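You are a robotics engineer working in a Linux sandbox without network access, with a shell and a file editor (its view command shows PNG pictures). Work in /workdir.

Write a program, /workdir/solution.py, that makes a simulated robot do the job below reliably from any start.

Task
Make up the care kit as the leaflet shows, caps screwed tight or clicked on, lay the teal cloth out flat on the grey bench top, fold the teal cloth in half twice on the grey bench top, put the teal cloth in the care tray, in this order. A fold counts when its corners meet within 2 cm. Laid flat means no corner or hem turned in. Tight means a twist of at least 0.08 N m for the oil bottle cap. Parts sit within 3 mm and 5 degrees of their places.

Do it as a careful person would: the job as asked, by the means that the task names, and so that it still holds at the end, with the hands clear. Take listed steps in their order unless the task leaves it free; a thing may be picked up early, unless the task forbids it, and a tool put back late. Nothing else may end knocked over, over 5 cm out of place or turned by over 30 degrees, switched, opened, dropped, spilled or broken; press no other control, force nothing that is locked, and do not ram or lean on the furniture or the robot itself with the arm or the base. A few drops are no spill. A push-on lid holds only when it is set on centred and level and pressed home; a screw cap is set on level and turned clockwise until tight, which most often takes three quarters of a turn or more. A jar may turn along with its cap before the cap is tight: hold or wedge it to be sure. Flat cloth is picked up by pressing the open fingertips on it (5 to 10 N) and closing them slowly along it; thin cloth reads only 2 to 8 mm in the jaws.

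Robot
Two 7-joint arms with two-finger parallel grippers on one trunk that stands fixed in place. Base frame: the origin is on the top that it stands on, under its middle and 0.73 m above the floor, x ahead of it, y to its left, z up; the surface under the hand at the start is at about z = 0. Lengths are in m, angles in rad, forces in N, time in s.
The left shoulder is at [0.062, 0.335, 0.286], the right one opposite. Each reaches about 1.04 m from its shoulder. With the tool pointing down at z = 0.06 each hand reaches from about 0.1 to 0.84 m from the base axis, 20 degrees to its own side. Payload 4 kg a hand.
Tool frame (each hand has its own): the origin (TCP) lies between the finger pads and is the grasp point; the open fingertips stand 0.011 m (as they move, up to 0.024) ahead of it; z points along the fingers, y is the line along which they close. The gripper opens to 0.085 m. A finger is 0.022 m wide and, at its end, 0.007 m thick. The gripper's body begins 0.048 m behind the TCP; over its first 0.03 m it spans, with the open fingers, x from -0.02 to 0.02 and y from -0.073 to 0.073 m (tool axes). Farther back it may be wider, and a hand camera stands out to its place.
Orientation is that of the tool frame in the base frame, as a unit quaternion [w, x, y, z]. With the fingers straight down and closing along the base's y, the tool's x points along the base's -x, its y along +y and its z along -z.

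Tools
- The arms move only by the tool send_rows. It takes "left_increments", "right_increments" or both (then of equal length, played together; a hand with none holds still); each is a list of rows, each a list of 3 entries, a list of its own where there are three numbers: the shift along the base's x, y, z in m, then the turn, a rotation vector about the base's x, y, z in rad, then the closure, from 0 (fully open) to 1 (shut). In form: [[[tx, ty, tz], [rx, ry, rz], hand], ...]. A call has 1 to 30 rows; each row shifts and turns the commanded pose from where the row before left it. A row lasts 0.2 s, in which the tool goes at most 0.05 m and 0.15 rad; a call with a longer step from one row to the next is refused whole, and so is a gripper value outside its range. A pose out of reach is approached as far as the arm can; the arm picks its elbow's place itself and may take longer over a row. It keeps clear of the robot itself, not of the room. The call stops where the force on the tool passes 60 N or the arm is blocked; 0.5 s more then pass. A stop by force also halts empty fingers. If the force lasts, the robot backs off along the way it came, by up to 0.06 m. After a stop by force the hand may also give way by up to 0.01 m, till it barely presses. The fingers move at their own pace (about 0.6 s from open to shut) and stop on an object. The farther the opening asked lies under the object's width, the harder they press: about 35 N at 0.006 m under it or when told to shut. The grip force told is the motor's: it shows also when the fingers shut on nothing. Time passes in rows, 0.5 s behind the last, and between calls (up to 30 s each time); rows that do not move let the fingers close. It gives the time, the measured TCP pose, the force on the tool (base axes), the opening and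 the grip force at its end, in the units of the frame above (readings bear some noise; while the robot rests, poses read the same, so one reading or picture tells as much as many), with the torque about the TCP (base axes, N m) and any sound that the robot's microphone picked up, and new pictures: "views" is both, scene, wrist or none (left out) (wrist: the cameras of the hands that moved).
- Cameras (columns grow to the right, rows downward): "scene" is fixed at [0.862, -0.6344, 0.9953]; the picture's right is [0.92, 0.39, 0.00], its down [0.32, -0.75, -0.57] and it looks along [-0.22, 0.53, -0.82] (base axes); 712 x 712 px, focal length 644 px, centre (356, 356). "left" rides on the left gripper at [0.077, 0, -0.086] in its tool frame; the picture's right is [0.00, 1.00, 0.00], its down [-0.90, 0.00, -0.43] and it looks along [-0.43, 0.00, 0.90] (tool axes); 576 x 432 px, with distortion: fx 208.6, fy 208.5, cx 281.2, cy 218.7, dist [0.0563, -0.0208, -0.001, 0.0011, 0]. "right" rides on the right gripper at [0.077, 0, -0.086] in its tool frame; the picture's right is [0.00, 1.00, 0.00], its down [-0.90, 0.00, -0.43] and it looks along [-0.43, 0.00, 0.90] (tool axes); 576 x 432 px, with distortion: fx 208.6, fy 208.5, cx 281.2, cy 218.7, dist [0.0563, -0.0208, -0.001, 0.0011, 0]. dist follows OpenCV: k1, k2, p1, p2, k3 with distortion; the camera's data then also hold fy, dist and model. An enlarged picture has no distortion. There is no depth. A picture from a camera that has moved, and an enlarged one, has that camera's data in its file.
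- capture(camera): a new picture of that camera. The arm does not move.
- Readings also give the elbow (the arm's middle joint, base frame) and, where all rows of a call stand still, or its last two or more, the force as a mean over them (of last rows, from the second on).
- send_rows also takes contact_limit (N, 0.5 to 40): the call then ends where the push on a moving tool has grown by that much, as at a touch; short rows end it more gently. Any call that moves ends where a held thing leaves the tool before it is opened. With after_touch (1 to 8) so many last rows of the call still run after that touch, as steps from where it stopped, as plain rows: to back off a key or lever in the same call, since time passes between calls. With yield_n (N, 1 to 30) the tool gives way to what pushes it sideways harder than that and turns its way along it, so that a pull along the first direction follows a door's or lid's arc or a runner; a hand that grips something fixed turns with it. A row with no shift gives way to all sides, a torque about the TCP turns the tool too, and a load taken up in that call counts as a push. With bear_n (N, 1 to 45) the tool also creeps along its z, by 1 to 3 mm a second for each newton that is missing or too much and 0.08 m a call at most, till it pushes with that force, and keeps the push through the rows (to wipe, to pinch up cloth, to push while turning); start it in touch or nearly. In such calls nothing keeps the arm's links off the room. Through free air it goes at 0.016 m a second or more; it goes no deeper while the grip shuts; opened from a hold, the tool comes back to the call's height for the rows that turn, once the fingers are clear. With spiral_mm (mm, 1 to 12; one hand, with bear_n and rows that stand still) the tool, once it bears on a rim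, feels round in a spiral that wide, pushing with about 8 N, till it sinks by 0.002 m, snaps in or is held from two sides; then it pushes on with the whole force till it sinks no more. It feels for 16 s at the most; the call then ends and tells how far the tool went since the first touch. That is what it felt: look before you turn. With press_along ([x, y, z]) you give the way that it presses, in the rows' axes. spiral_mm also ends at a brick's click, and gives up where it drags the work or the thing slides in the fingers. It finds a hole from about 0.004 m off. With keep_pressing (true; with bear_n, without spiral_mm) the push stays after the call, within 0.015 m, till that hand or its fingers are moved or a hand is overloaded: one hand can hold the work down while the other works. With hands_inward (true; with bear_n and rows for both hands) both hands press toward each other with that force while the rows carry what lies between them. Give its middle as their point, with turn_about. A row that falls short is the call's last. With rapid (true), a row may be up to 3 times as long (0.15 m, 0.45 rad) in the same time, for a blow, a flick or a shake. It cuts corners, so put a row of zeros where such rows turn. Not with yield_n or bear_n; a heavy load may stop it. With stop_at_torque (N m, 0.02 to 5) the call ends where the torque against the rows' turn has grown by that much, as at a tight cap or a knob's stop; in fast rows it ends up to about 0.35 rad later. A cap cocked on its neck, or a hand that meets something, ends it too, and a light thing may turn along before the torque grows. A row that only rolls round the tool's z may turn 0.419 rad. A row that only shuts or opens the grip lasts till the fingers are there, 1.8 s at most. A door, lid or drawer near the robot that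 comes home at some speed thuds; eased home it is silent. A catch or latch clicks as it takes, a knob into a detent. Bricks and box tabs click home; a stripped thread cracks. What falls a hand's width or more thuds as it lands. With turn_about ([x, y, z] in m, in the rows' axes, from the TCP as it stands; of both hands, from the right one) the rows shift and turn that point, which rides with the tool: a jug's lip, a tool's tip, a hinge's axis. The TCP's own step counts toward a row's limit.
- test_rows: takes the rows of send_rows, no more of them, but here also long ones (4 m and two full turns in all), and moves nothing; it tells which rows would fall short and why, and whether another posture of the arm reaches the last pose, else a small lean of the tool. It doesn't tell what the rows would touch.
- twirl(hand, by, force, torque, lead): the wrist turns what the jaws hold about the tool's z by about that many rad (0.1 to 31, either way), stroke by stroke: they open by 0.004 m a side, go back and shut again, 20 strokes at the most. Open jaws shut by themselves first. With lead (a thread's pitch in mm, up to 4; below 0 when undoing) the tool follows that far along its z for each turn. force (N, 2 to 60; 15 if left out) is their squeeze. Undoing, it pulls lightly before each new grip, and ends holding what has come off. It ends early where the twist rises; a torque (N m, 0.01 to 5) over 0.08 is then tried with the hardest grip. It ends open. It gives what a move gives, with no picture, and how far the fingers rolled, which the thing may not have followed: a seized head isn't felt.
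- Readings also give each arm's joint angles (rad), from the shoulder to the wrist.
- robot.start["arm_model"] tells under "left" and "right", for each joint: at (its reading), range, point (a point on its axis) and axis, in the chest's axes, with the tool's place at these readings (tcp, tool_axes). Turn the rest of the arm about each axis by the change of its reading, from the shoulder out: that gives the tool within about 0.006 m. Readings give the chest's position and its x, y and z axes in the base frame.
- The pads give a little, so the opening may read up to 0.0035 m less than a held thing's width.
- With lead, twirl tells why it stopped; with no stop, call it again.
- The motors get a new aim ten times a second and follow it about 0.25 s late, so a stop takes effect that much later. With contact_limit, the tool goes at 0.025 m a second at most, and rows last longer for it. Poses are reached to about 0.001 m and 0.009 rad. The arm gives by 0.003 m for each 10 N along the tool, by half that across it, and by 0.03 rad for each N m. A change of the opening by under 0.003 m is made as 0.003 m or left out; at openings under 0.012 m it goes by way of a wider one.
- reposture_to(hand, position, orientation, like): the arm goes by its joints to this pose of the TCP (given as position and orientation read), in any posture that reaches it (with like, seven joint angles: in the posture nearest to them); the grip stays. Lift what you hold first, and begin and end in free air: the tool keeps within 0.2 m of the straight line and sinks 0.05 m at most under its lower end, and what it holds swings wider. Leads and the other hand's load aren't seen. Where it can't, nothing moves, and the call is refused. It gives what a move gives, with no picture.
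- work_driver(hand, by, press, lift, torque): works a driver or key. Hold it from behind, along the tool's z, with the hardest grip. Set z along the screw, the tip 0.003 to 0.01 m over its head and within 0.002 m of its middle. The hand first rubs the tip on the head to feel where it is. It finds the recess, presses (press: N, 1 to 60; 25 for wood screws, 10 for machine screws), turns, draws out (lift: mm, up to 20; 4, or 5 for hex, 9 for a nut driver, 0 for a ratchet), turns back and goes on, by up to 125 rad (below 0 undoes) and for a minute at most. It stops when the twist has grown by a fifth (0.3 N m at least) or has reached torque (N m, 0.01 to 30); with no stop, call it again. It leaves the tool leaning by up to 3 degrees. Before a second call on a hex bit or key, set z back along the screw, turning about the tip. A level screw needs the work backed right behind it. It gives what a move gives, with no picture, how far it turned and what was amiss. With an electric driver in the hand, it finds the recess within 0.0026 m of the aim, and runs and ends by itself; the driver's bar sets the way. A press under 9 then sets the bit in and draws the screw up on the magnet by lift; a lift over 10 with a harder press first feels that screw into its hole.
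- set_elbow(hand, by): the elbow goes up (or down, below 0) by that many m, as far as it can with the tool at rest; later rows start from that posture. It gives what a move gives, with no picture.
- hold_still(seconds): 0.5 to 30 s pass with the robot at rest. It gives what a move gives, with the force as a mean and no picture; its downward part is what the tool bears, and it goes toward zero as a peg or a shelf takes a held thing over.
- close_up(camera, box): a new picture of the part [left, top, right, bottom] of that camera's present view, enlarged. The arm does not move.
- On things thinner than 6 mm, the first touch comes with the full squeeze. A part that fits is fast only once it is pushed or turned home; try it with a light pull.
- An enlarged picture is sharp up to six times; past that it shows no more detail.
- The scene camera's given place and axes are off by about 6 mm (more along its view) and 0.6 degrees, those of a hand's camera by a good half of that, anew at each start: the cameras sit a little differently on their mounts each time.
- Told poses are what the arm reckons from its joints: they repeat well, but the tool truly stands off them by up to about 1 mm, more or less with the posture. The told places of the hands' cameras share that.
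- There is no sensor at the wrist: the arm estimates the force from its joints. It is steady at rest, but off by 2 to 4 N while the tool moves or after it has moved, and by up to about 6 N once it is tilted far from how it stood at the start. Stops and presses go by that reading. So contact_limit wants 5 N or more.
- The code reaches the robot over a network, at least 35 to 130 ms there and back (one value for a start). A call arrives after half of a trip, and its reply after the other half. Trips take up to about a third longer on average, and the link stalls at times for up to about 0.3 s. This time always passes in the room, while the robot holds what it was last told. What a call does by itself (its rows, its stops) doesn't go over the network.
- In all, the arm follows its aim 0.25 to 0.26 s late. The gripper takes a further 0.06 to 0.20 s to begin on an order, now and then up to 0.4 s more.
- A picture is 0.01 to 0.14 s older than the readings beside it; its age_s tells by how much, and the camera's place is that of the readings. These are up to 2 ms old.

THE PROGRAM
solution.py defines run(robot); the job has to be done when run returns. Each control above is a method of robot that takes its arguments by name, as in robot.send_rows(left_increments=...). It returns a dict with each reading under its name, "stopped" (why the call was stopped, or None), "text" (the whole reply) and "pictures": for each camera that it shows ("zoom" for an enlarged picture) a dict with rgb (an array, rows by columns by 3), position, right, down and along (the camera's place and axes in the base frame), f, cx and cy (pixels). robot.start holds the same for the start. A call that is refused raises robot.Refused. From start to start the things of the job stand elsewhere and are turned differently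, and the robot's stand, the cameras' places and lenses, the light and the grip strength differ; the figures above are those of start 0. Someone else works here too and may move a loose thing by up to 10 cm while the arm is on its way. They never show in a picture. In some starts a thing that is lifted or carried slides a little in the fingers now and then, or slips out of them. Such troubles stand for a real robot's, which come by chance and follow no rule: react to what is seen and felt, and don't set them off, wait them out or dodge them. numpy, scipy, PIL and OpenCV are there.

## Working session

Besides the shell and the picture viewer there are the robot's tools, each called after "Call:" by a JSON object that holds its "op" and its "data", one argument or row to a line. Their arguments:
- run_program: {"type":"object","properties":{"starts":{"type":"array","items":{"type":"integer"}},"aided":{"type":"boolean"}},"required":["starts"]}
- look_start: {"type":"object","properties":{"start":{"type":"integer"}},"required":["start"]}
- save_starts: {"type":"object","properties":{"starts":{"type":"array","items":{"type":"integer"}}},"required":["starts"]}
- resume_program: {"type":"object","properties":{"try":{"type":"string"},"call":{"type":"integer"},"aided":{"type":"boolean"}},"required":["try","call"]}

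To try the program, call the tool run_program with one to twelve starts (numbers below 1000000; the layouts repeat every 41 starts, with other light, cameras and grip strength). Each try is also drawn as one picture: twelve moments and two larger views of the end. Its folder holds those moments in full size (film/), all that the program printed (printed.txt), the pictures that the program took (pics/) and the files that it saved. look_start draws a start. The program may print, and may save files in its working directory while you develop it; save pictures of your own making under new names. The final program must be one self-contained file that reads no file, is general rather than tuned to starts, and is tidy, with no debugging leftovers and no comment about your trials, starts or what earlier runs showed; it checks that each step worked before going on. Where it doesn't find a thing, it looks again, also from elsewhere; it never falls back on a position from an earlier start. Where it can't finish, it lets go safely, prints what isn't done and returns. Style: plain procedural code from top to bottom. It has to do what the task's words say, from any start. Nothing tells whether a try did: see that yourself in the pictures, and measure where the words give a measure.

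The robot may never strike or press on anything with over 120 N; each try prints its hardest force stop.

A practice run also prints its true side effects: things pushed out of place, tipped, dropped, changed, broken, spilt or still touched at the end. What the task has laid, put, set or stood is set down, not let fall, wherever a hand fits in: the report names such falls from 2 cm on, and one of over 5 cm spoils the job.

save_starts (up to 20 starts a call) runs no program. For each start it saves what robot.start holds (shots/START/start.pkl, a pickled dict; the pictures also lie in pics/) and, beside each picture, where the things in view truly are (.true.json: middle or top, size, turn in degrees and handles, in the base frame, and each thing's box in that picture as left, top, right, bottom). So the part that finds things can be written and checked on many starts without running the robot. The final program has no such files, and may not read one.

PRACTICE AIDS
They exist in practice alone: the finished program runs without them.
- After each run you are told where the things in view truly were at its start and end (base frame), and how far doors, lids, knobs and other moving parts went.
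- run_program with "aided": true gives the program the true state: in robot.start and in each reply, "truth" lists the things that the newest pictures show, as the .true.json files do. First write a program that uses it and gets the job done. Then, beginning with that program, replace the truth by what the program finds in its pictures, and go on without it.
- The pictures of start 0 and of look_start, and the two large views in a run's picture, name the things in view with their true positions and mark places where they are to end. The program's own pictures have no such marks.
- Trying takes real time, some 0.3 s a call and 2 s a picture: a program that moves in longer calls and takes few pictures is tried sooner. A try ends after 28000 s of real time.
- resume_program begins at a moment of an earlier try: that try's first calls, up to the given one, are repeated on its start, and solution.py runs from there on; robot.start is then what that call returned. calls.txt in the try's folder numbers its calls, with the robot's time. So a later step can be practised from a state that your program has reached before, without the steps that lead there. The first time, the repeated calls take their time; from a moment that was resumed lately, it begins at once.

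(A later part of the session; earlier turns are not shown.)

```bash
cd /workdir; ls; wc -l src/*.py; cat src/a_core.py
```

```text
build.sh
exp
kv.py
lg.sh
mock.py
mockk.py
pics
plans.py
runs
shots
solution.py
src
start0
tmp
tools.py
vs.py
  294 src/a_core.py
  121 src/b_sight.py
  231 src/b_things.py
  314 src/bb_kit.py
  275 src/c_cloth.py
   65 src/z_dev.py
 1300 total
import numpy as np
import cv2
from scipy import ndimage
from scipy.optimize import least_squares
from scipy.spatial.transform import Rotation

HANDS = ("left", "right")
EX, EY, EZ = np.eye(3)
OPEN = 0.085
SIDE_OF = {"left": 1, "right": -1}
S = {}


class Failed(Exception):
    """A step could not be done."""


# ---------------------------------------------------------------- geometry

def vec(*a):
    return np.array(a, float)


def norm(v):
    return float(np.linalg.norm(v))


def unit(v):
    return np.asarray(v, float) / max(norm(v), 1e-12)


def rot(v):
    return cv2.Rodrigues(np.array(v, float))[0]


def rotvec(R):
    return Rotation.from_matrix(R).as_rotvec()


def wrap(a):
    return (a + np.pi) % (2 * np.pi) - np.pi


def heading(a):
    return vec(np.cos(a), np.sin(a), 0)


def bearing(v):
    return float(np.arctan2(v[1], v[0]))


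def at(p, z):
    return vec(p[0], p[1], z)


def frame(z, y):
    """Axes (as columns) with the given z and with y as near to the given one as can be."""
    z = unit(z)
    x = unit(np.cross(y, z))
    return np.column_stack([x, np.cross(z, x), z])


def down(yaw, lean=0.0):
    """Tool pointing down, its camera looking along the heading yaw; lean swings the fingers that way."""
    return frame(-EZ * np.cos(lean) + heading(yaw) * np.sin(lean), heading(yaw + np.pi / 2))


def yaw_of(R):
    return bearing(R[:, 1]) - np.pi / 2


# ---------------------------------------------------------------- motion

def note(reply):
    """Keeps the readings of a reply."""
    for h in HANDS:
        if h + "_position" in reply:
            w, x, y, z = reply[h + "_orientation"]
            S[h].update(p=vec(*reply[h + "_position"]), R=Rotation.from_quat([x, y, z, w]).as_matrix(),
                        gap=reply[h + "_finger_gap"], force=vec(*reply[h + "_contact_force"]),
                        q=vec(*reply[h + "_joint angles"]))
    return reply


def resync(h):
    """Takes the measured pose as the commanded one."""
    S[h].update(aim=S[h]["p"].copy(), aim_R=S[h]["R"].copy())


def begin(robot):
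    S.update(robot=robot, first=robot.start, left={}, right={}, scene={})
    note(robot.start)
    for h in HANDS:
        S[h]["grip"] = closure(S[h]["gap"])
        resync(h)


def closure(gap):
    return float(np.clip(1 - gap / OPEN, 0, 1))


def reach_of_tips(gap):
    """How far the fingertips stand ahead of the TCP."""
    return 0.024 - 0.013 * (gap / OPEN) ** 2.6


def shoulder(h):
    return vec(0.06, 0.33 * SIDE_OF[h], 0.286)


def turn_between(h, p0, R0, roll, p1, R1):
    """Splits a turn into a swing of the tool's z and a roll round it that the last wrist joint allows."""
    axis = np.cross(R0[:, 2], R1[:, 2])
    swing = unit(axis) * np.arctan2(norm(axis), R0[:, 2] @ R1[:, 2])
    twist = float(rotvec((rot(swing) @ R0).T @ R1)[2])
    swept = wrap(bearing(p1 - 0.31 * R1[:, 2] - shoulder(h)) - bearing(p0 - 0.31 * R0[:, 2] - shoulder(h)))
    ends = [(roll + SIDE_OF[h] * (t + swept), t) for t in (twist, twist - 2 * np.pi, twist + 2 * np.pi)]
    end, twist = min(ends, key=lambda e: 20 * max(0, abs(e[0]) - 3.0) + abs(e[1]))
    return swing, twist, end


def roll_along(h, poses):
    """The largest angle of the last wrist joint, and all its turning, on a way through these poses."""
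    p, R, roll = S[h]["aim"], S[h]["aim_R"], S[h]["q"][6]
    most, turns = 0.0, []
    for p1, R1 in poses:
        _, twist, roll = turn_between(h, p, R, roll, p1, R1)
        p, R, most = p1, R1, max(most, abs(roll))
        turns.append(abs(twist))
    return most, turns


def arm_span(h, p, R):
    """From the shoulder to the wrist."""
    return norm(p - 0.31 * R[:, 2] - shoulder(h))


def leaned(h, p, R, axis=None):
    """The axes R, leaned no more than it takes to reach p with a bent elbow."""
    if axis is None:
        axis = unit(np.cross(p - shoulder(h), EZ))
    options = [rot(axis * a) @ R for a in sorted(np.radians(np.arange(-40, 41, 2)), key=abs)]
    return min(options, key=lambda option: max(arm_span(h, p, option), 0.69))


def rows_for(legs, coarse=False):
    """Poses for legs such as {"left": (position, axes, gap), "speed": m a second}; None keeps what is."""
    hands = [h for h in HANDS if any(h in leg for leg in legs)]
    state = {h: [S[h]["aim"], S[h]["aim_R"], S[h]["grip"], S[h]["q"][6]] for h in hands}
    poses = {h: [] for h in hands}
    for leg in legs:
        parts, n = {}, leg.get("rows", 1)
        for h in hands:
            p0, R0, g0, roll = state[h]
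            p1, R1, gap = (tuple(leg.get(h, ())) + (None,) * 3)[:3]
            p1, R1 = (p0 if p1 is None else vec(*p1)), (R0 if R1 is None else R1)
            g1 = g0 if gap is None else closure(gap)
            swing, twist, roll = turn_between(h, p0, R0, roll, p1, R1)
            n = max(n, norm(p1 - p0) / (0.2 * leg.get("speed", 0.24)), np.hypot(norm(swing), twist) / 0.147)
            parts[h], state[h] = (p0, p1, R0, swing, twist, g0, g1), [p1, R1, g1, roll]
        n = int(np.ceil(min(n / 6, 4) if coarse else n - 1e-6))
        for h, (p0, p1, R0, swing, twist, g0, g1) in parts.items():
            for t in np.arange(1, n + 1) / n:
                g = g0 + t * (g1 - g0) if leg.get("ease") else g1
                poses[h].append((p0 + t * (p1 - p0), rot(t * swing) @ R0 @ rot(EZ * t * twist), g))
    return poses


def increments(poses):
    rows = {}
    for h, path in poses.items():
        before = [(S[h]["aim"], S[h]["aim_R"], 0)] + path
        rows[h + "_increments"] = [[(p - p0).tolist(), rotvec(R @ R0.T).tolist(), float(np.clip(g, 0, 1))]
                                   for (p0, R0, _), (p, R, g) in zip(before, path)]
    return rows


def reachable(*legs):
    try:
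        text = S["robot"].test_rows(**increments(rows_for(legs, coarse=True)))["text"]
    except S["robot"].Refused as refusal:
        text = "fall short " + str(refusal)
    trace("test", text)
    return "fall short" not in text


def miss(h):
    """How far the hand is from its commanded pose, a turn counting as the way it makes 0.15 m off."""
    return max(norm(S[h]["p"] - S[h]["aim"]), 0.15 * norm(rotvec(S[h]["R"] @ S[h]["aim_R"].T)))


def move(*legs, **options):
    """Plays the legs one after the other; gives the last reply, with "done" if nothing stopped them."""
    poses = rows_for(legs)
    count = len(next(iter(poses.values())))
    for first in range(0, count, 30):
        part = {h: path[first:first + 30] for h, path in poses.items()}
        reply = note(S["robot"].send_rows(**increments(part), **options))
        for h, path in part.items():
            S[h].update(zip(("aim", "aim_R", "grip"), path[-1]))
        if not reply["stopped"] and "bear_n" not in options and max(map(miss, part)) > 0.003:
            reply = note(S["robot"].send_rows(**increments({h: path[-1:] for h, path in part.items()})))
        reply["done"] = not reply["stopped"] and ("bear_n" in options or max(map(miss, part)) < 0.014)
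        trace("move", reply, poses)
        for h in part:
            if reply["stopped"] or "bear_n" in options or (miss(h) > 0.002 and norm(S[h]["force"]) < 8):
                resync(h)
        if not reply["done"]:
            break
    return reply


def go(h, p=None, R=None, gap=None, speed=0.24, **options):
    return move({h: (p, R, gap), "speed": speed}, **options)


# ---------------------------------------------------------------- pictures

def view_of(camera, pic):
    """A picture with its camera's place, corrected by what is known of the mount."""
    v = dict(rgb=pic["rgb"], camera=camera, f=pic["f"], fy=pic.get("fy", pic["f"]), cx=pic["cx"], cy=pic["cy"],
             dist=pic.get("dist"), told_p=vec(*pic["position"]),
             told_R=Rotation.from_matrix(np.column_stack([pic["right"], pic["down"], pic["along"]])).as_matrix())
    if camera in HANDS:
        v.update(tcp=S[camera]["p"].copy(), tool=S[camera]["R"].copy(), gap=S[camera]["gap"])
    return mounted(v, S[camera].get("mount", np.zeros(6)))


def mounted(v, mount):
    return dict(v, p=v["told_p"] + v["told_R"] @ mount[:3], R=v["told_R"] @ rot(mount[3:]))


def project(v, points):
    q = (np.asarray(points, float) - v["p"]) @ v["R"]
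    z = np.maximum(q[..., 2], 1e-3)
    x, y = q[..., 0] / z, q[..., 1] / z
    if v["dist"] is not None:
        k1, k2, p1, p2, _ = v["dist"]
        r2 = np.minimum(x * x + y * y, 3.0)
        s = 1 + k1 * r2 + k2 * r2 * r2
        x, y = x * s + 2 * p1 * x * y + p2 * (r2 + 2 * x * x), y * s + p1 * (r2 + 2 * y * y) + 2 * p2 * x * y
    return np.stack([v["f"] * x + v["cx"] - 0.5, v["fy"] * y + v["cy"] - 0.5], -1)


def ray(v, pixel):
    return unit(v["R"] @ vec((pixel[0] + 0.5 - v["cx"]) / v["f"], (pixel[1] + 0.5 - v["cy"]) / v["fy"], 1))


def camera_now(camera):
    """The camera's whole view as it stands now, without a picture."""
    first = S["first"]
    v = view_of(camera, first["pictures"][camera])
    if camera in HANDS:
        w, x, y, z = first[camera + "_orientation"]
        turn = S[camera]["R"] @ Rotation.from_quat([x, y, z, w]).as_matrix().T
        v["told_p"] = S[camera]["p"] + turn @ (v["told_p"] - vec(*first[camera + "_position"]))
        v["told_R"] = turn @ v["told_R"]
    return mounted(v, np.zeros(6))


def snap(camera, centre, radius, height=None):
    """An enlarged picture of a ball round centre, or of a drum of that half height."""
    v = camera_now(camera)
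    if height is None:
        across = frame(centre - v["p"], v["R"][:, 1])
        rim = [centre + radius * across @ heading(a) for a in np.arange(12) * np.pi / 6]
    else:
        rim = [centre + radius * heading(a) + EZ * z for a in np.arange(12) * np.pi / 6 for z in (-height, height)]
    uv = project(v, rim)
    size = vec(v["rgb"].shape[1], v["rgb"].shape[0])
    low, high = np.clip(uv.min(0), 0, size), np.clip(uv.max(0), 0, size)
    half = np.minimum(np.maximum((high - low) / 2, size / 12), size / 2)
    middle = np.clip((low + high) / 2, half, size - half)
    box = [int(round(b)) for b in (*(middle - half), *(middle + half))]
    reply = note(S["robot"].close_up(camera=camera, box=box))
    v = view_of(camera, reply["pictures"]["zoom"])
    trace("snap", reply, v)
    return v


def hand_for_eye(h, eye, R):
    """Where the TCP has to be for the hand's camera to be at eye."""
    return vec(*eye) - R @ vec(0.077, 0, -0.086)


def plan_view(v, centre, half, z=0.0, pitch=0.001, image=None):
    """The picture redrawn on the level z: rows run along x, columns along y. Also gives what was in view."""
    n = int(round(2 * half / pitch))
    steps = (np.arange(n) + 0.5) * pitch - half
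    x, y = np.meshgrid(centre[0] + steps, centre[1] + steps, indexing="ij")
    uv = project(v, np.stack([x, y, np.full_like(x, z)], -1)).astype(np.float32)
    image = v["rgb"] if image is None else image
    seen = cv2.remap(np.ones(image.shape[:2], np.uint8), uv[..., 0], uv[..., 1], cv2.INTER_NEAREST) > 0
    return cv2.remap(image, uv[..., 0], uv[..., 1], cv2.INTER_LINEAR), seen
```

```bash
cd /workdir; cat src/b_sight.py src/b_things.py
```

```text
# ---------------------------------------------------------------- fitting shapes to pictures

def rings(*levels, square=0.0):
    """The corners of a convex piece, from (height, radius) pairs in mm; square pushes each quarter outward."""
    a = (np.arange(48) + 0.5) * np.pi / 24
    x, y = np.cos(a), np.sin(a)
    return np.vstack([np.column_stack([r * x + square * np.sign(x), r * y + square * np.sign(y), z + 0 * a])
                      for z, r in levels]) / 1000


def along_loop(points, way, step):
    """Points at even steps round a closed loop, measured along its image "way"; gives their segments too."""
    run = np.r_[0, np.cumsum(np.linalg.norm(np.roll(way, -1, 0) - way, axis=1))]
    place = np.interp(np.arange(step / 2, run[-1], step), run, np.arange(len(run)))
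    k = place.astype(int) % len(points)
    return points[k] + (place % 1)[:, None] * (np.roll(points, -1, 0) - points)[k], k


def hull_in(v, points):
    """The outline of a convex piece in a picture: its corners' numbers, their pixels and the outward normals."""
    uv = project(v, points)
    order = cv2.convexHull(uv.astype(np.float32), returnPoints=False)[:, 0]
    sides = np.roll(uv[order], -1, 0) - uv[order]
    return order, uv[order], sides[:, ::-1] * (1, -1) / (np.linalg.norm(sides, axis=1)[:, None] + 1e-9)


def covered(pixels, hull, margin):
    _, uv, normals = hull
    return (pixels @ normals.T - (uv * normals).sum(1)).max(1) < margin


def silhouette(pieces, c, R, v):
    """Points of a thing's outline in its own frame, with the outward normals in the picture."""
    hulls = [hull_in(v, c + piece @ R.T) for piece in pieces]
    step = max(2.0, 0.0015 * v["f"] / norm(c - v["p"]))
    points, normals = [], []
    for piece, hull in zip(pieces, hulls):
        P, k = along_loop(piece[hull[0]], hull[1], step)
        keep = np.ones(len(P), bool)
        for other in hulls:
            if other is not hull and np.ptp(piece[:, 2]) > 0:
                keep &= ~covered(project(v, c + P @ R.T), other, 0.2)
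        points.append(P[keep])
        normals.append(hull[2][k][keep])
    return np.vstack(points), np.vstack(normals)


def sample(image, uv):
    return cv2.remap(image, uv.astype(np.float32), None, cv2.INTER_LINEAR, borderMode=cv2.BORDER_REPLICATE)


def in_picture(v, uv, margin=3):
    return ((uv > margin) & (uv < vec(*v["rgb"].shape[1::-1]) - margin - 1)).all(-1)


def smooth(v):
    if "smooth" not in v:
        v["smooth"] = cv2.GaussianBlur(v["rgb"].astype(np.float32), (0, 0), 0.7)
    return v["smooth"]


def nearest_edges(image, uv, normals, reach):
    """Looks across each pixel for a strong edge nearby; gives the way to it and how clear it is, from 0 to 1."""
    step = max(0.5, reach / 16)
    offsets = np.arange(-int(reach / step) - 3, int(reach / step) + 4) * step
    line = sample(image, uv[:, None] + offsets[:, None] * normals[:, None])
    if line.ndim == 2:
        change = np.maximum(line[:, :-4] - line[:, 4:], 0)
    else:
        jump = line[:, :-4] - line[:, 4:]
        change = np.linalg.norm(jump - 0.5 * jump.mean(2, keepdims=True), axis=2)
    before, here, after = change[:, :-2], change[:, 1:-1], change[:, 2:]
    merit = np.sqrt(here) * ((here >= before) & (here >= after)) * (1 - 0.6 * (offsets[3:-3] / reach) ** 2)
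    k = (np.arange(len(uv)), merit.argmax(1))
    shift = 0.5 * (before - after)[k] / np.minimum((before - 2 * here + after)[k], -1e-6)
    return offsets[3:-3][k[1]] + step * np.clip(shift, -1, 1), np.clip((here[k] - 3) / 12, 0, 1) * (merit[k] > 0)


def fit(edges, c, R, views, reaches, loose, image=smooth, mount=None):
    """Moves a thing from the pose c, R till its edges lie on those of the pictures.

    reaches: how far to look in each round. loose: how far the pose may stray, along and about its own axes.
    With mount, the camera's place on the hand is fitted too. Gives the pose, the share of the edges seen, the mount.
    """
    spans = np.r_[loose, [] if mount is None else [0.004] * 3 + [0.007] * 3]
    x = np.r_[np.zeros(6), [] if mount is None else mount] / spans

    def state(x):
        x = x * spans
        return c + R @ x[:3], R @ rot(x[3:6]), views if mount is None else [mounted(v, x[6:]) for v in views]

    def gaps(x):
        c1, R1, posed = state(x)
        return np.concatenate([((project(posed[k], c1 + P @ R1.T) - goal) * normals).sum(1)
                               for k, P, normals, goal, _, _ in matches])

    for reach in reaches:
        c1, R1, posed = state(x)
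        matches = []
        for k, v in enumerate(posed):
            P, normals = edges(c1, R1, v)
            uv = project(v, c1 + P @ R1.T)
            keep = in_picture(v, uv) & ((c1 + P @ R1.T - v["p"]) @ v["R"][:, 2] > 0.03)
            if keep.sum() > 5:
                pixels = max(2.0, reach * v["f"] / ((c1 - v["p"]) @ v["R"][:, 2]))
                way, clear = nearest_edges(image(views[k]), uv[keep], normals[keep], pixels)
                matches.append((k, P[keep], normals[keep], uv[keep] + way[:, None] * normals[keep], clear, pixels / 4 + 0 * way))
        if not matches:
            return c, R, 0.0, mount
        clear, scale = (np.concatenate([m[i] for m in matches]) for i in (4, 5))
        r = gaps(x)
        J = np.column_stack([(gaps(x + 1e-3 * e) - r) / 1e-3 for e in np.eye(len(x))])
        change = 0 * x
        for _ in range(5):
            w = 0.2 * clear / scale ** 2 / (1 + ((r + J @ change) / scale) ** 2)
            change = -np.linalg.solve(J.T * w @ J + np.eye(len(x)), J.T @ (w * r) + x)
        x = x + change
    seen = float(np.mean(clear * (abs(gaps(x)) < 1.5 * scale)))
    return state(x)[:2] + (seen, None if mount is None else (x * spans)[6:])


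# ---------------------------------------------------------------- the things and where they are

OIL, SOAP, TIN, OIL_CAP, SOAP_CAP, LID = NAMES = (
    "oil bottle", "soap bottle", "tin", "oil bottle cap", "soap bottle cap", "tin lid")
PIECES = {
    OIL: [rings((0, 0.1), (1.2, 2.8), (4, 4), (81, 4), (83.7, 2.8), (84.9, 0.1), square=16.9),
          rings((84.9, 17.7), (93.2, 10.7)), rings((93.2, 10.7), (105.2, 10.7))],
    SOAP: [rings((0, 17), (1, 18), (72.4, 18), (79.3, 16.1)), rings((79.3, 8), (88.4, 8), (92.4, 4.1))],
    TIN: [rings((0, 26.4), (0.7, 27.1), (26.3, 27.1), (27, 26.4)), rings((40.2, 24))],
    OIL_CAP: [rings((0, 14.35), (16.1, 14.35), (16.7, 13.8))],
    SOAP_CAP: [rings((0, 13), (18.1, 13), (18.8, 12.3))],
    LID: [rings((0, 27.2), (12.8, 27.2), (13.4, 26.7))]}
HEIGHT = {name: pieces[-1][:, 2].max() for name, pieces in PIECES.items()}
RADIUS = {name: pieces[0][:, 0].max() for name, pieces in PIECES.items()}
POCKET = {OIL: vec(-0.06416, 0.09705, 0.006), SOAP: vec(-0.00506, 0.09705, 0.006), TIN: vec(0.05798, 0.09705, 0.006)}
CLOSES = {OIL_CAP: OIL, SOAP_CAP: SOAP, LID: TIN}
RIM = 0.0244
GOODS = vec(0.55, 0.42, 0)


def tray_lines():
    """Points on the tray's upper edges: place, direction, the way that the face under it looks, that face's height."""
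    lines = []
    straight = [((-97, -135), (97, -135), 30, 30), ((91, -129.4), (-91, -129.4), 30, 24),
                ((97, 135), (-97, 135), 24.4, 24), ((-91, 59.2), (91, 59.2), 24.4, 18),
                ((98.9, -133), (98.9, 56), 30, 30), ((93.3, 56), (93.3, -127), 30, 24),
                ((-98.9, 56), (-98.9, -133), 30, 30), ((-93.3, -127), (-93.3, 56), 30, 24),
                ((98.9, 63), (98.9, 133), 24.4, 24), ((-98.9, 133), (-98.9, 63), 24.4, 24)]
    for name, radius, count in ((OIL, 30.68, 4), (SOAP, 18.7, 40), (TIN, 27.7, 60)):
        corners = [1000 * POCKET[name] + radius * heading(-(k + 0.5) * 2 * np.pi / count) for k in range(count + 1)]
        straight += [(a, b, 24.4, 18) for a, b in zip(corners, corners[1:])]
    for a, b, z, depth in straight:
        a, b = at(a, z) / 1000, at(b, z) / 1000
        n = round(norm(b - a) / 0.003)
        lines += [np.r_[a + (b - a) * (k + 0.5) / n, unit(b - a), np.cross(unit(b - a), EZ), depth / 1000] for k in range(n)]
    return np.array(lines)


def block(xs, ys, zs):
    return np.array([(x, y, z) for x in xs for y in ys for z in zs]) / 1000


TRAY_LINES = tray_lines()
TRAY_PIECES = [block((-99, 99), (-135, 59), (0, 30)), block((-99, 99), (59, 135), (0, 24.4))]


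def unhidden(points, v, things):
    """Which points lie clear of these things' outlines in the picture."""
    keep, uv = np.ones(len(points), bool), project(v, points)
    for name, (c, R) in things.items():
        if (c - v["p"]) @ v["R"][:, 2] > 0.02:
            keep &= ~covered(uv, hull_in(v, c + np.vstack(PIECES[name]) @ R.T), 3)
    return keep


def tray_edges(c, R, v):
    P = c + TRAY_LINES[:, :3] @ R.T
    uv = project(v, P)
    way = project(v, P + 0.001 * TRAY_LINES[:, 3:6] @ R.T) - uv
    normals = way[:, ::-1] * (1, -1) / (np.linalg.norm(way, axis=1)[:, None] + 1e-9)
    face_shows = ((v["p"] - P) * (TRAY_LINES[:, 6:9] @ R.T)).sum(1) > 0
    face_width = abs(((project(v, P - TRAY_LINES[:, 9:] * EZ) - uv) * normals).sum(1))
    keep = (~face_shows | (face_width > 5)) & unhidden(P, v, S["things"])
    return TRAY_LINES[keep, :3], normals[keep]


def edges_of(name, above=-1.0):
    """The outline of a part (of the tin: its wax), less what lies under the height above or behind a nearer part."""
    def edges(c, R, v):
        P, normals = silhouette(PIECES[name][name == TIN:], c, R, v)
        world = c + P @ R.T
        far = norm(middle_of(name, c, R) - v["p"])
        nearer = {n: pose for n, pose in S["things"].items() if n != name and norm(middle_of(n, *pose) - v["p"]) < far}
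        keep = (world[:, 2] > above) & unhidden(world, v, nearer)
        return P[keep], normals[keep]
    return edges


def middle_of(name, c, R):
    return c + R[:, 2] * HEIGHT[name] / 2


def set_white(views):
    """Takes the commonest colour on the bench as this camera's grey."""
    plans = [plan_view(v, vec(0.55, v["p"][1], 0), 0.17, pitch=0.004, image=smooth(v) + 2) for v in views]
    colours = np.vstack([flat[seen] for flat, seen in plans])
    warmth = np.log(colours[:, 0] / colours[:, 2])
    counts, bounds = np.histogram(warmth, 200, (-1, 1))
    common = bounds[np.argmax(ndimage.gaussian_filter1d(counts * 1.0, 1.5))] + 0.005
    S[views[0]["camera"]]["white"] = np.median(colours[abs(warmth - common) < 0.04], 0)


def tinted(v, name):
    """Where the picture shows the colour of a thing."""
    if "tints" not in v:
        r, light, b = np.moveaxis(np.log((smooth(v) + 2) / S[v["camera"]]["white"]), -1, 0)
        red, blue = r - light, b - light
        around = cv2.medianBlur(np.ascontiguousarray(v["rgb"][..., 1]), int(0.1 * min(v["f"], 1200)) * 2 + 1)
        amber = red > np.minimum(0.11 - 0.55 * np.minimum(blue, 0), 0.44)
        yellow = (blue < -0.1 - 1.7 * red) & (blue < -0.35) & (red > 0.03) & (red < 0.32)
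        gold = yellow & (blue < -0.9 + 0.5 * np.maximum(light - 0.4, 0))
        v["tints"] = {
            OIL: amber, TIN: yellow & ~gold & (light > 0), LID: yellow,
            SOAP: (abs(red) < 0.06) & (abs(blue + 0.02) < 0.07) & (smooth(v)[..., 1] > 1.17 * around) & (light > 0.12),
            OIL_CAP: (red < -0.17) & (blue < -0.13) & (blue < 0.35 * red), SOAP_CAP: (blue > 0.3) & (red < -0.15),
            "tray": (red > 0.1) & (blue < -0.15) & ~amber & ~yellow,
            "board": (red < -0.09) & (red > -0.27) & (blue > 0.08) & (blue < 0.26),
            "cloth": (red < -0.24) & (abs(blue) < 0.26) & (blue > 0.35 * red) & (blue < -0.4 * red) & (light > -2.3)}
    return v["tints"][name].astype(np.float32)


def rectangle(views, name, z):
    """The middle of the largest patch of a colour at the height z, and the heading of its long sides."""
    plans = [plan_view(v, vec(0.55, 0.35, 0), 0.42, z, 0.002, tinted(v, name)) for v in views]
    share = sum(flat for flat, _ in plans) / np.maximum(sum(seen * 1.0 for _, seen in plans), 1)
    mask = cv2.morphologyEx((share > 0.55).astype(np.uint8), cv2.MORPH_OPEN, np.ones((3, 3), np.uint8))
    mask[:100], mask[310:] = 0, 0
    mask = cv2.morphologyEx(mask, cv2.MORPH_CLOSE, np.ones((9, 9), np.uint8))
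    contours, _ = cv2.findContours(mask, cv2.RETR_EXTERNAL, cv2.CHAIN_APPROX_NONE)
    if not contours:
        return None
    middle, (a, b), angle = cv2.minAreaRect(np.ascontiguousarray(max(contours, key=cv2.contourArea)[..., ::-1]))
    return vec(0.131, -0.069, 0) + 0.002 * at(middle, 0), np.radians(angle + 90 * (b > a))


def find_tray(views, calibrate=False):
    """Fits the tray's outline to its colour, then its edges; to calibrate, the camera's place on the hand with it."""
    rough = rectangle(views, "tray", 0.025)
    if rough is None:
        return False
    loose, tries = [0.02, 0.02, 0.001, 1e-4, 1e-4, 0.1], []
    for k in range(4):
        c, R, _, mount = fit(lambda c, R, v: silhouette(TRAY_PIECES, c, R, v), rough[0], rot(EZ * (rough[1] + k * np.pi / 2)),
                             views, (0.02, 0.012, 0.006, 0.004), loose, lambda v: 30 * tinted(v, "tray"),
                             np.zeros(6) if calibrate else None)
        tries.append(fit(tray_edges, at(c, 0), R, views, (0.004, 0.003, 0.002, 0.002, 0.001, 0.0005), loose, mount=mount))
    c, R, seen, mount = max(tries, key=lambda t: t[2])
    trace("TRAY", c, bearing(R[:, 0]), seen, [t[2] for t in tries], mount)
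    if seen < 0.6:
        return False
    if calibrate:
        S[views[0]["camera"]]["mount"] = mount
        views[:] = [mounted(v, mount) for v in views]
    S["tray"] = c, rot(EZ * bearing(R[:, 0]))
    return True


def likely_places(views, name, count):
    """The places where the views agree best on a patch of the part's colour."""
    points = np.stack(np.meshgrid(np.arange(0.345, 0.765, 0.005), np.arange(0.0, 0.76, 0.005),
                                  np.arange(0.01, 0.125, 0.008), indexing="ij"), -1).reshape(-1, 3)
    votes, voters = np.zeros(len(points)), np.zeros(len(points))
    for v in views:
        mask = tinted(v, name)
        for other, (c, R) in S["things"].items():
            if other != name:
                cv2.fillConvexPoly(mask, hull_in(v, c + np.vstack(PIECES[other]) @ R.T)[1].round().astype(np.int32), 0)
        size = 0.5 * RADIUS[name] * v["f"] / (v["p"][2] - 0.03)
        uv = project(v, points)
        inside = in_picture(v, uv) & ((points - v["p"]) @ v["R"][:, 2] > 0.05)
        column, row = uv[inside].round().astype(int).T
        votes[inside] += np.sqrt(np.maximum(cv2.GaussianBlur(mask, (0, 0), size), 0))[row, column]
        voters += inside
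    votes, places = votes / np.maximum(voters, len(views) - 0.5), []
    while len(places) < count and votes.max() > 0.3:
        places.append(points[votes.argmax()])
        votes[np.linalg.norm((points - places[-1]) * (1, 1, 0.4), axis=1) < 0.035] = 0
    return places


def yellowness(v):
    return 60 * (smooth(v) / S[v["camera"]]["white"]) @ vec(1, 0, -1).astype(np.float32)


def colour_fit(name, c, R, views):
    """How much more of the part's colour lies just inside its outline than just outside."""
    gains = []
    for v in views:
        P, normals = edges_of(name)(c, R, v)
        uv = project(v, c + P @ R.T)
        keep = in_picture(v, uv)
        if keep.sum() > 5:
            across = np.array([-0.002, 0.002])[:, None] * v["f"] / norm(c - v["p"])
            gains.append(sample(tinted(v, name), uv[keep, None] + across * normals[keep, None]) @ (1, -1))
    return float(np.concatenate(gains).mean()) if gains else 0.0


def fit_part(name, c, R, views, reaches, loose=(0.01, 0.01, 0.01, 0.3, 0.3, 0.4), above=-1.0):
    """Gives the fitted pose and its merit: over 1 for a clear fit, under 0.6 for a false one."""
    loose = [*loose[:5], loose[5] if name == OIL else 1e-4]
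    c, R, seen, _ = fit(edges_of(name, above), c, R, views, reaches, loose, yellowness if name == TIN else smooth)
    return c, R, seen + 0.5 * colour_fit(name, c, R, views)


def settled(name, c, R, views):
    """A part that stands all but upright on the bench or the board stands just so."""
    floor = S["tray"][0][2] + 0.008 * round(c[2] / 0.008)
    if R[2, 2] < np.cos(0.085) or abs(c[2] - floor) > 0.002 or c[2] > 0.012:
        return c, R
    c = at(middle_of(name, c, R), floor)
    return fit_part(name, c, frame(EZ, R[:, 1]), views, (0.002, 0.001, 0.001), (0.01, 0.01, 1e-4, 1e-3, 1e-3, 0.4))[:2]


def find_part(name, views):
    """Tries the part standing, leaning and lying at the places of its colour, and keeps the best fit."""
    S["things"].pop(name, None)
    tilts = (0.8, np.pi / 2) if name in (OIL, SOAP) else (np.pi / 2,)
    stances = [rot(EZ * yaw) for yaw in (0, 0.5, 1)] + [rot(EZ * a) @ rot(EY * tilt) for tilt in tilts for a in np.arange(12) * np.pi / 6]
    shows = HEIGHT[name] * {OIL: 0.5, SOAP: 0.6, TIN: 1.0}.get(name, 0.7)
    best = (None, None, 0.0)
    for place in likely_places(views, name, 3):
        tries = []
        for R in stances:
            c = place - shows * R[:, 2]
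            c = c - EZ * ((c + PIECES[name][0] @ R.T)[:, 2].min() - 0.004) * (place[2] < shows + 0.04)
            if name != SOAP:
                c, R, _, _ = fit(edges_of(name), c, R, views, (0.016, 0.01, 0.006),
                                 [0.015] * 3 + [0.05, 0.05, 0.4 if name == OIL else 1e-4], lambda v: 30 * tinted(v, name))
            tries.append(fit_part(name, c, R, views, (0.012, 0.008, 0.005, 0.003) if name == SOAP else (0.003,)))
        for c, R, _ in sorted(tries, key=lambda t: -t[2])[:4]:
            for slide in (0, -0.012, 0.012, -0.024, 0.024) if name in (OIL, SOAP) else (0,):
                found = fit_part(name, c + slide * R[:, 2], R, views, (0.006, 0.004, 0.003, 0.002, 0.001))
                best = max(best, found, key=lambda t: t[2])
        if best[2] > 0.95:
            break
    if best[2] > 0.6:
        S["things"][name] = settled(name, *fit_part(name, *best[:2], views, (0.002, 0.001, 0.001))[:2], views)
    trace("FOUND", name, best[2], *((best[0], best[1][:, 2]) if best[2] else ()))
    return name in S["things"]
```

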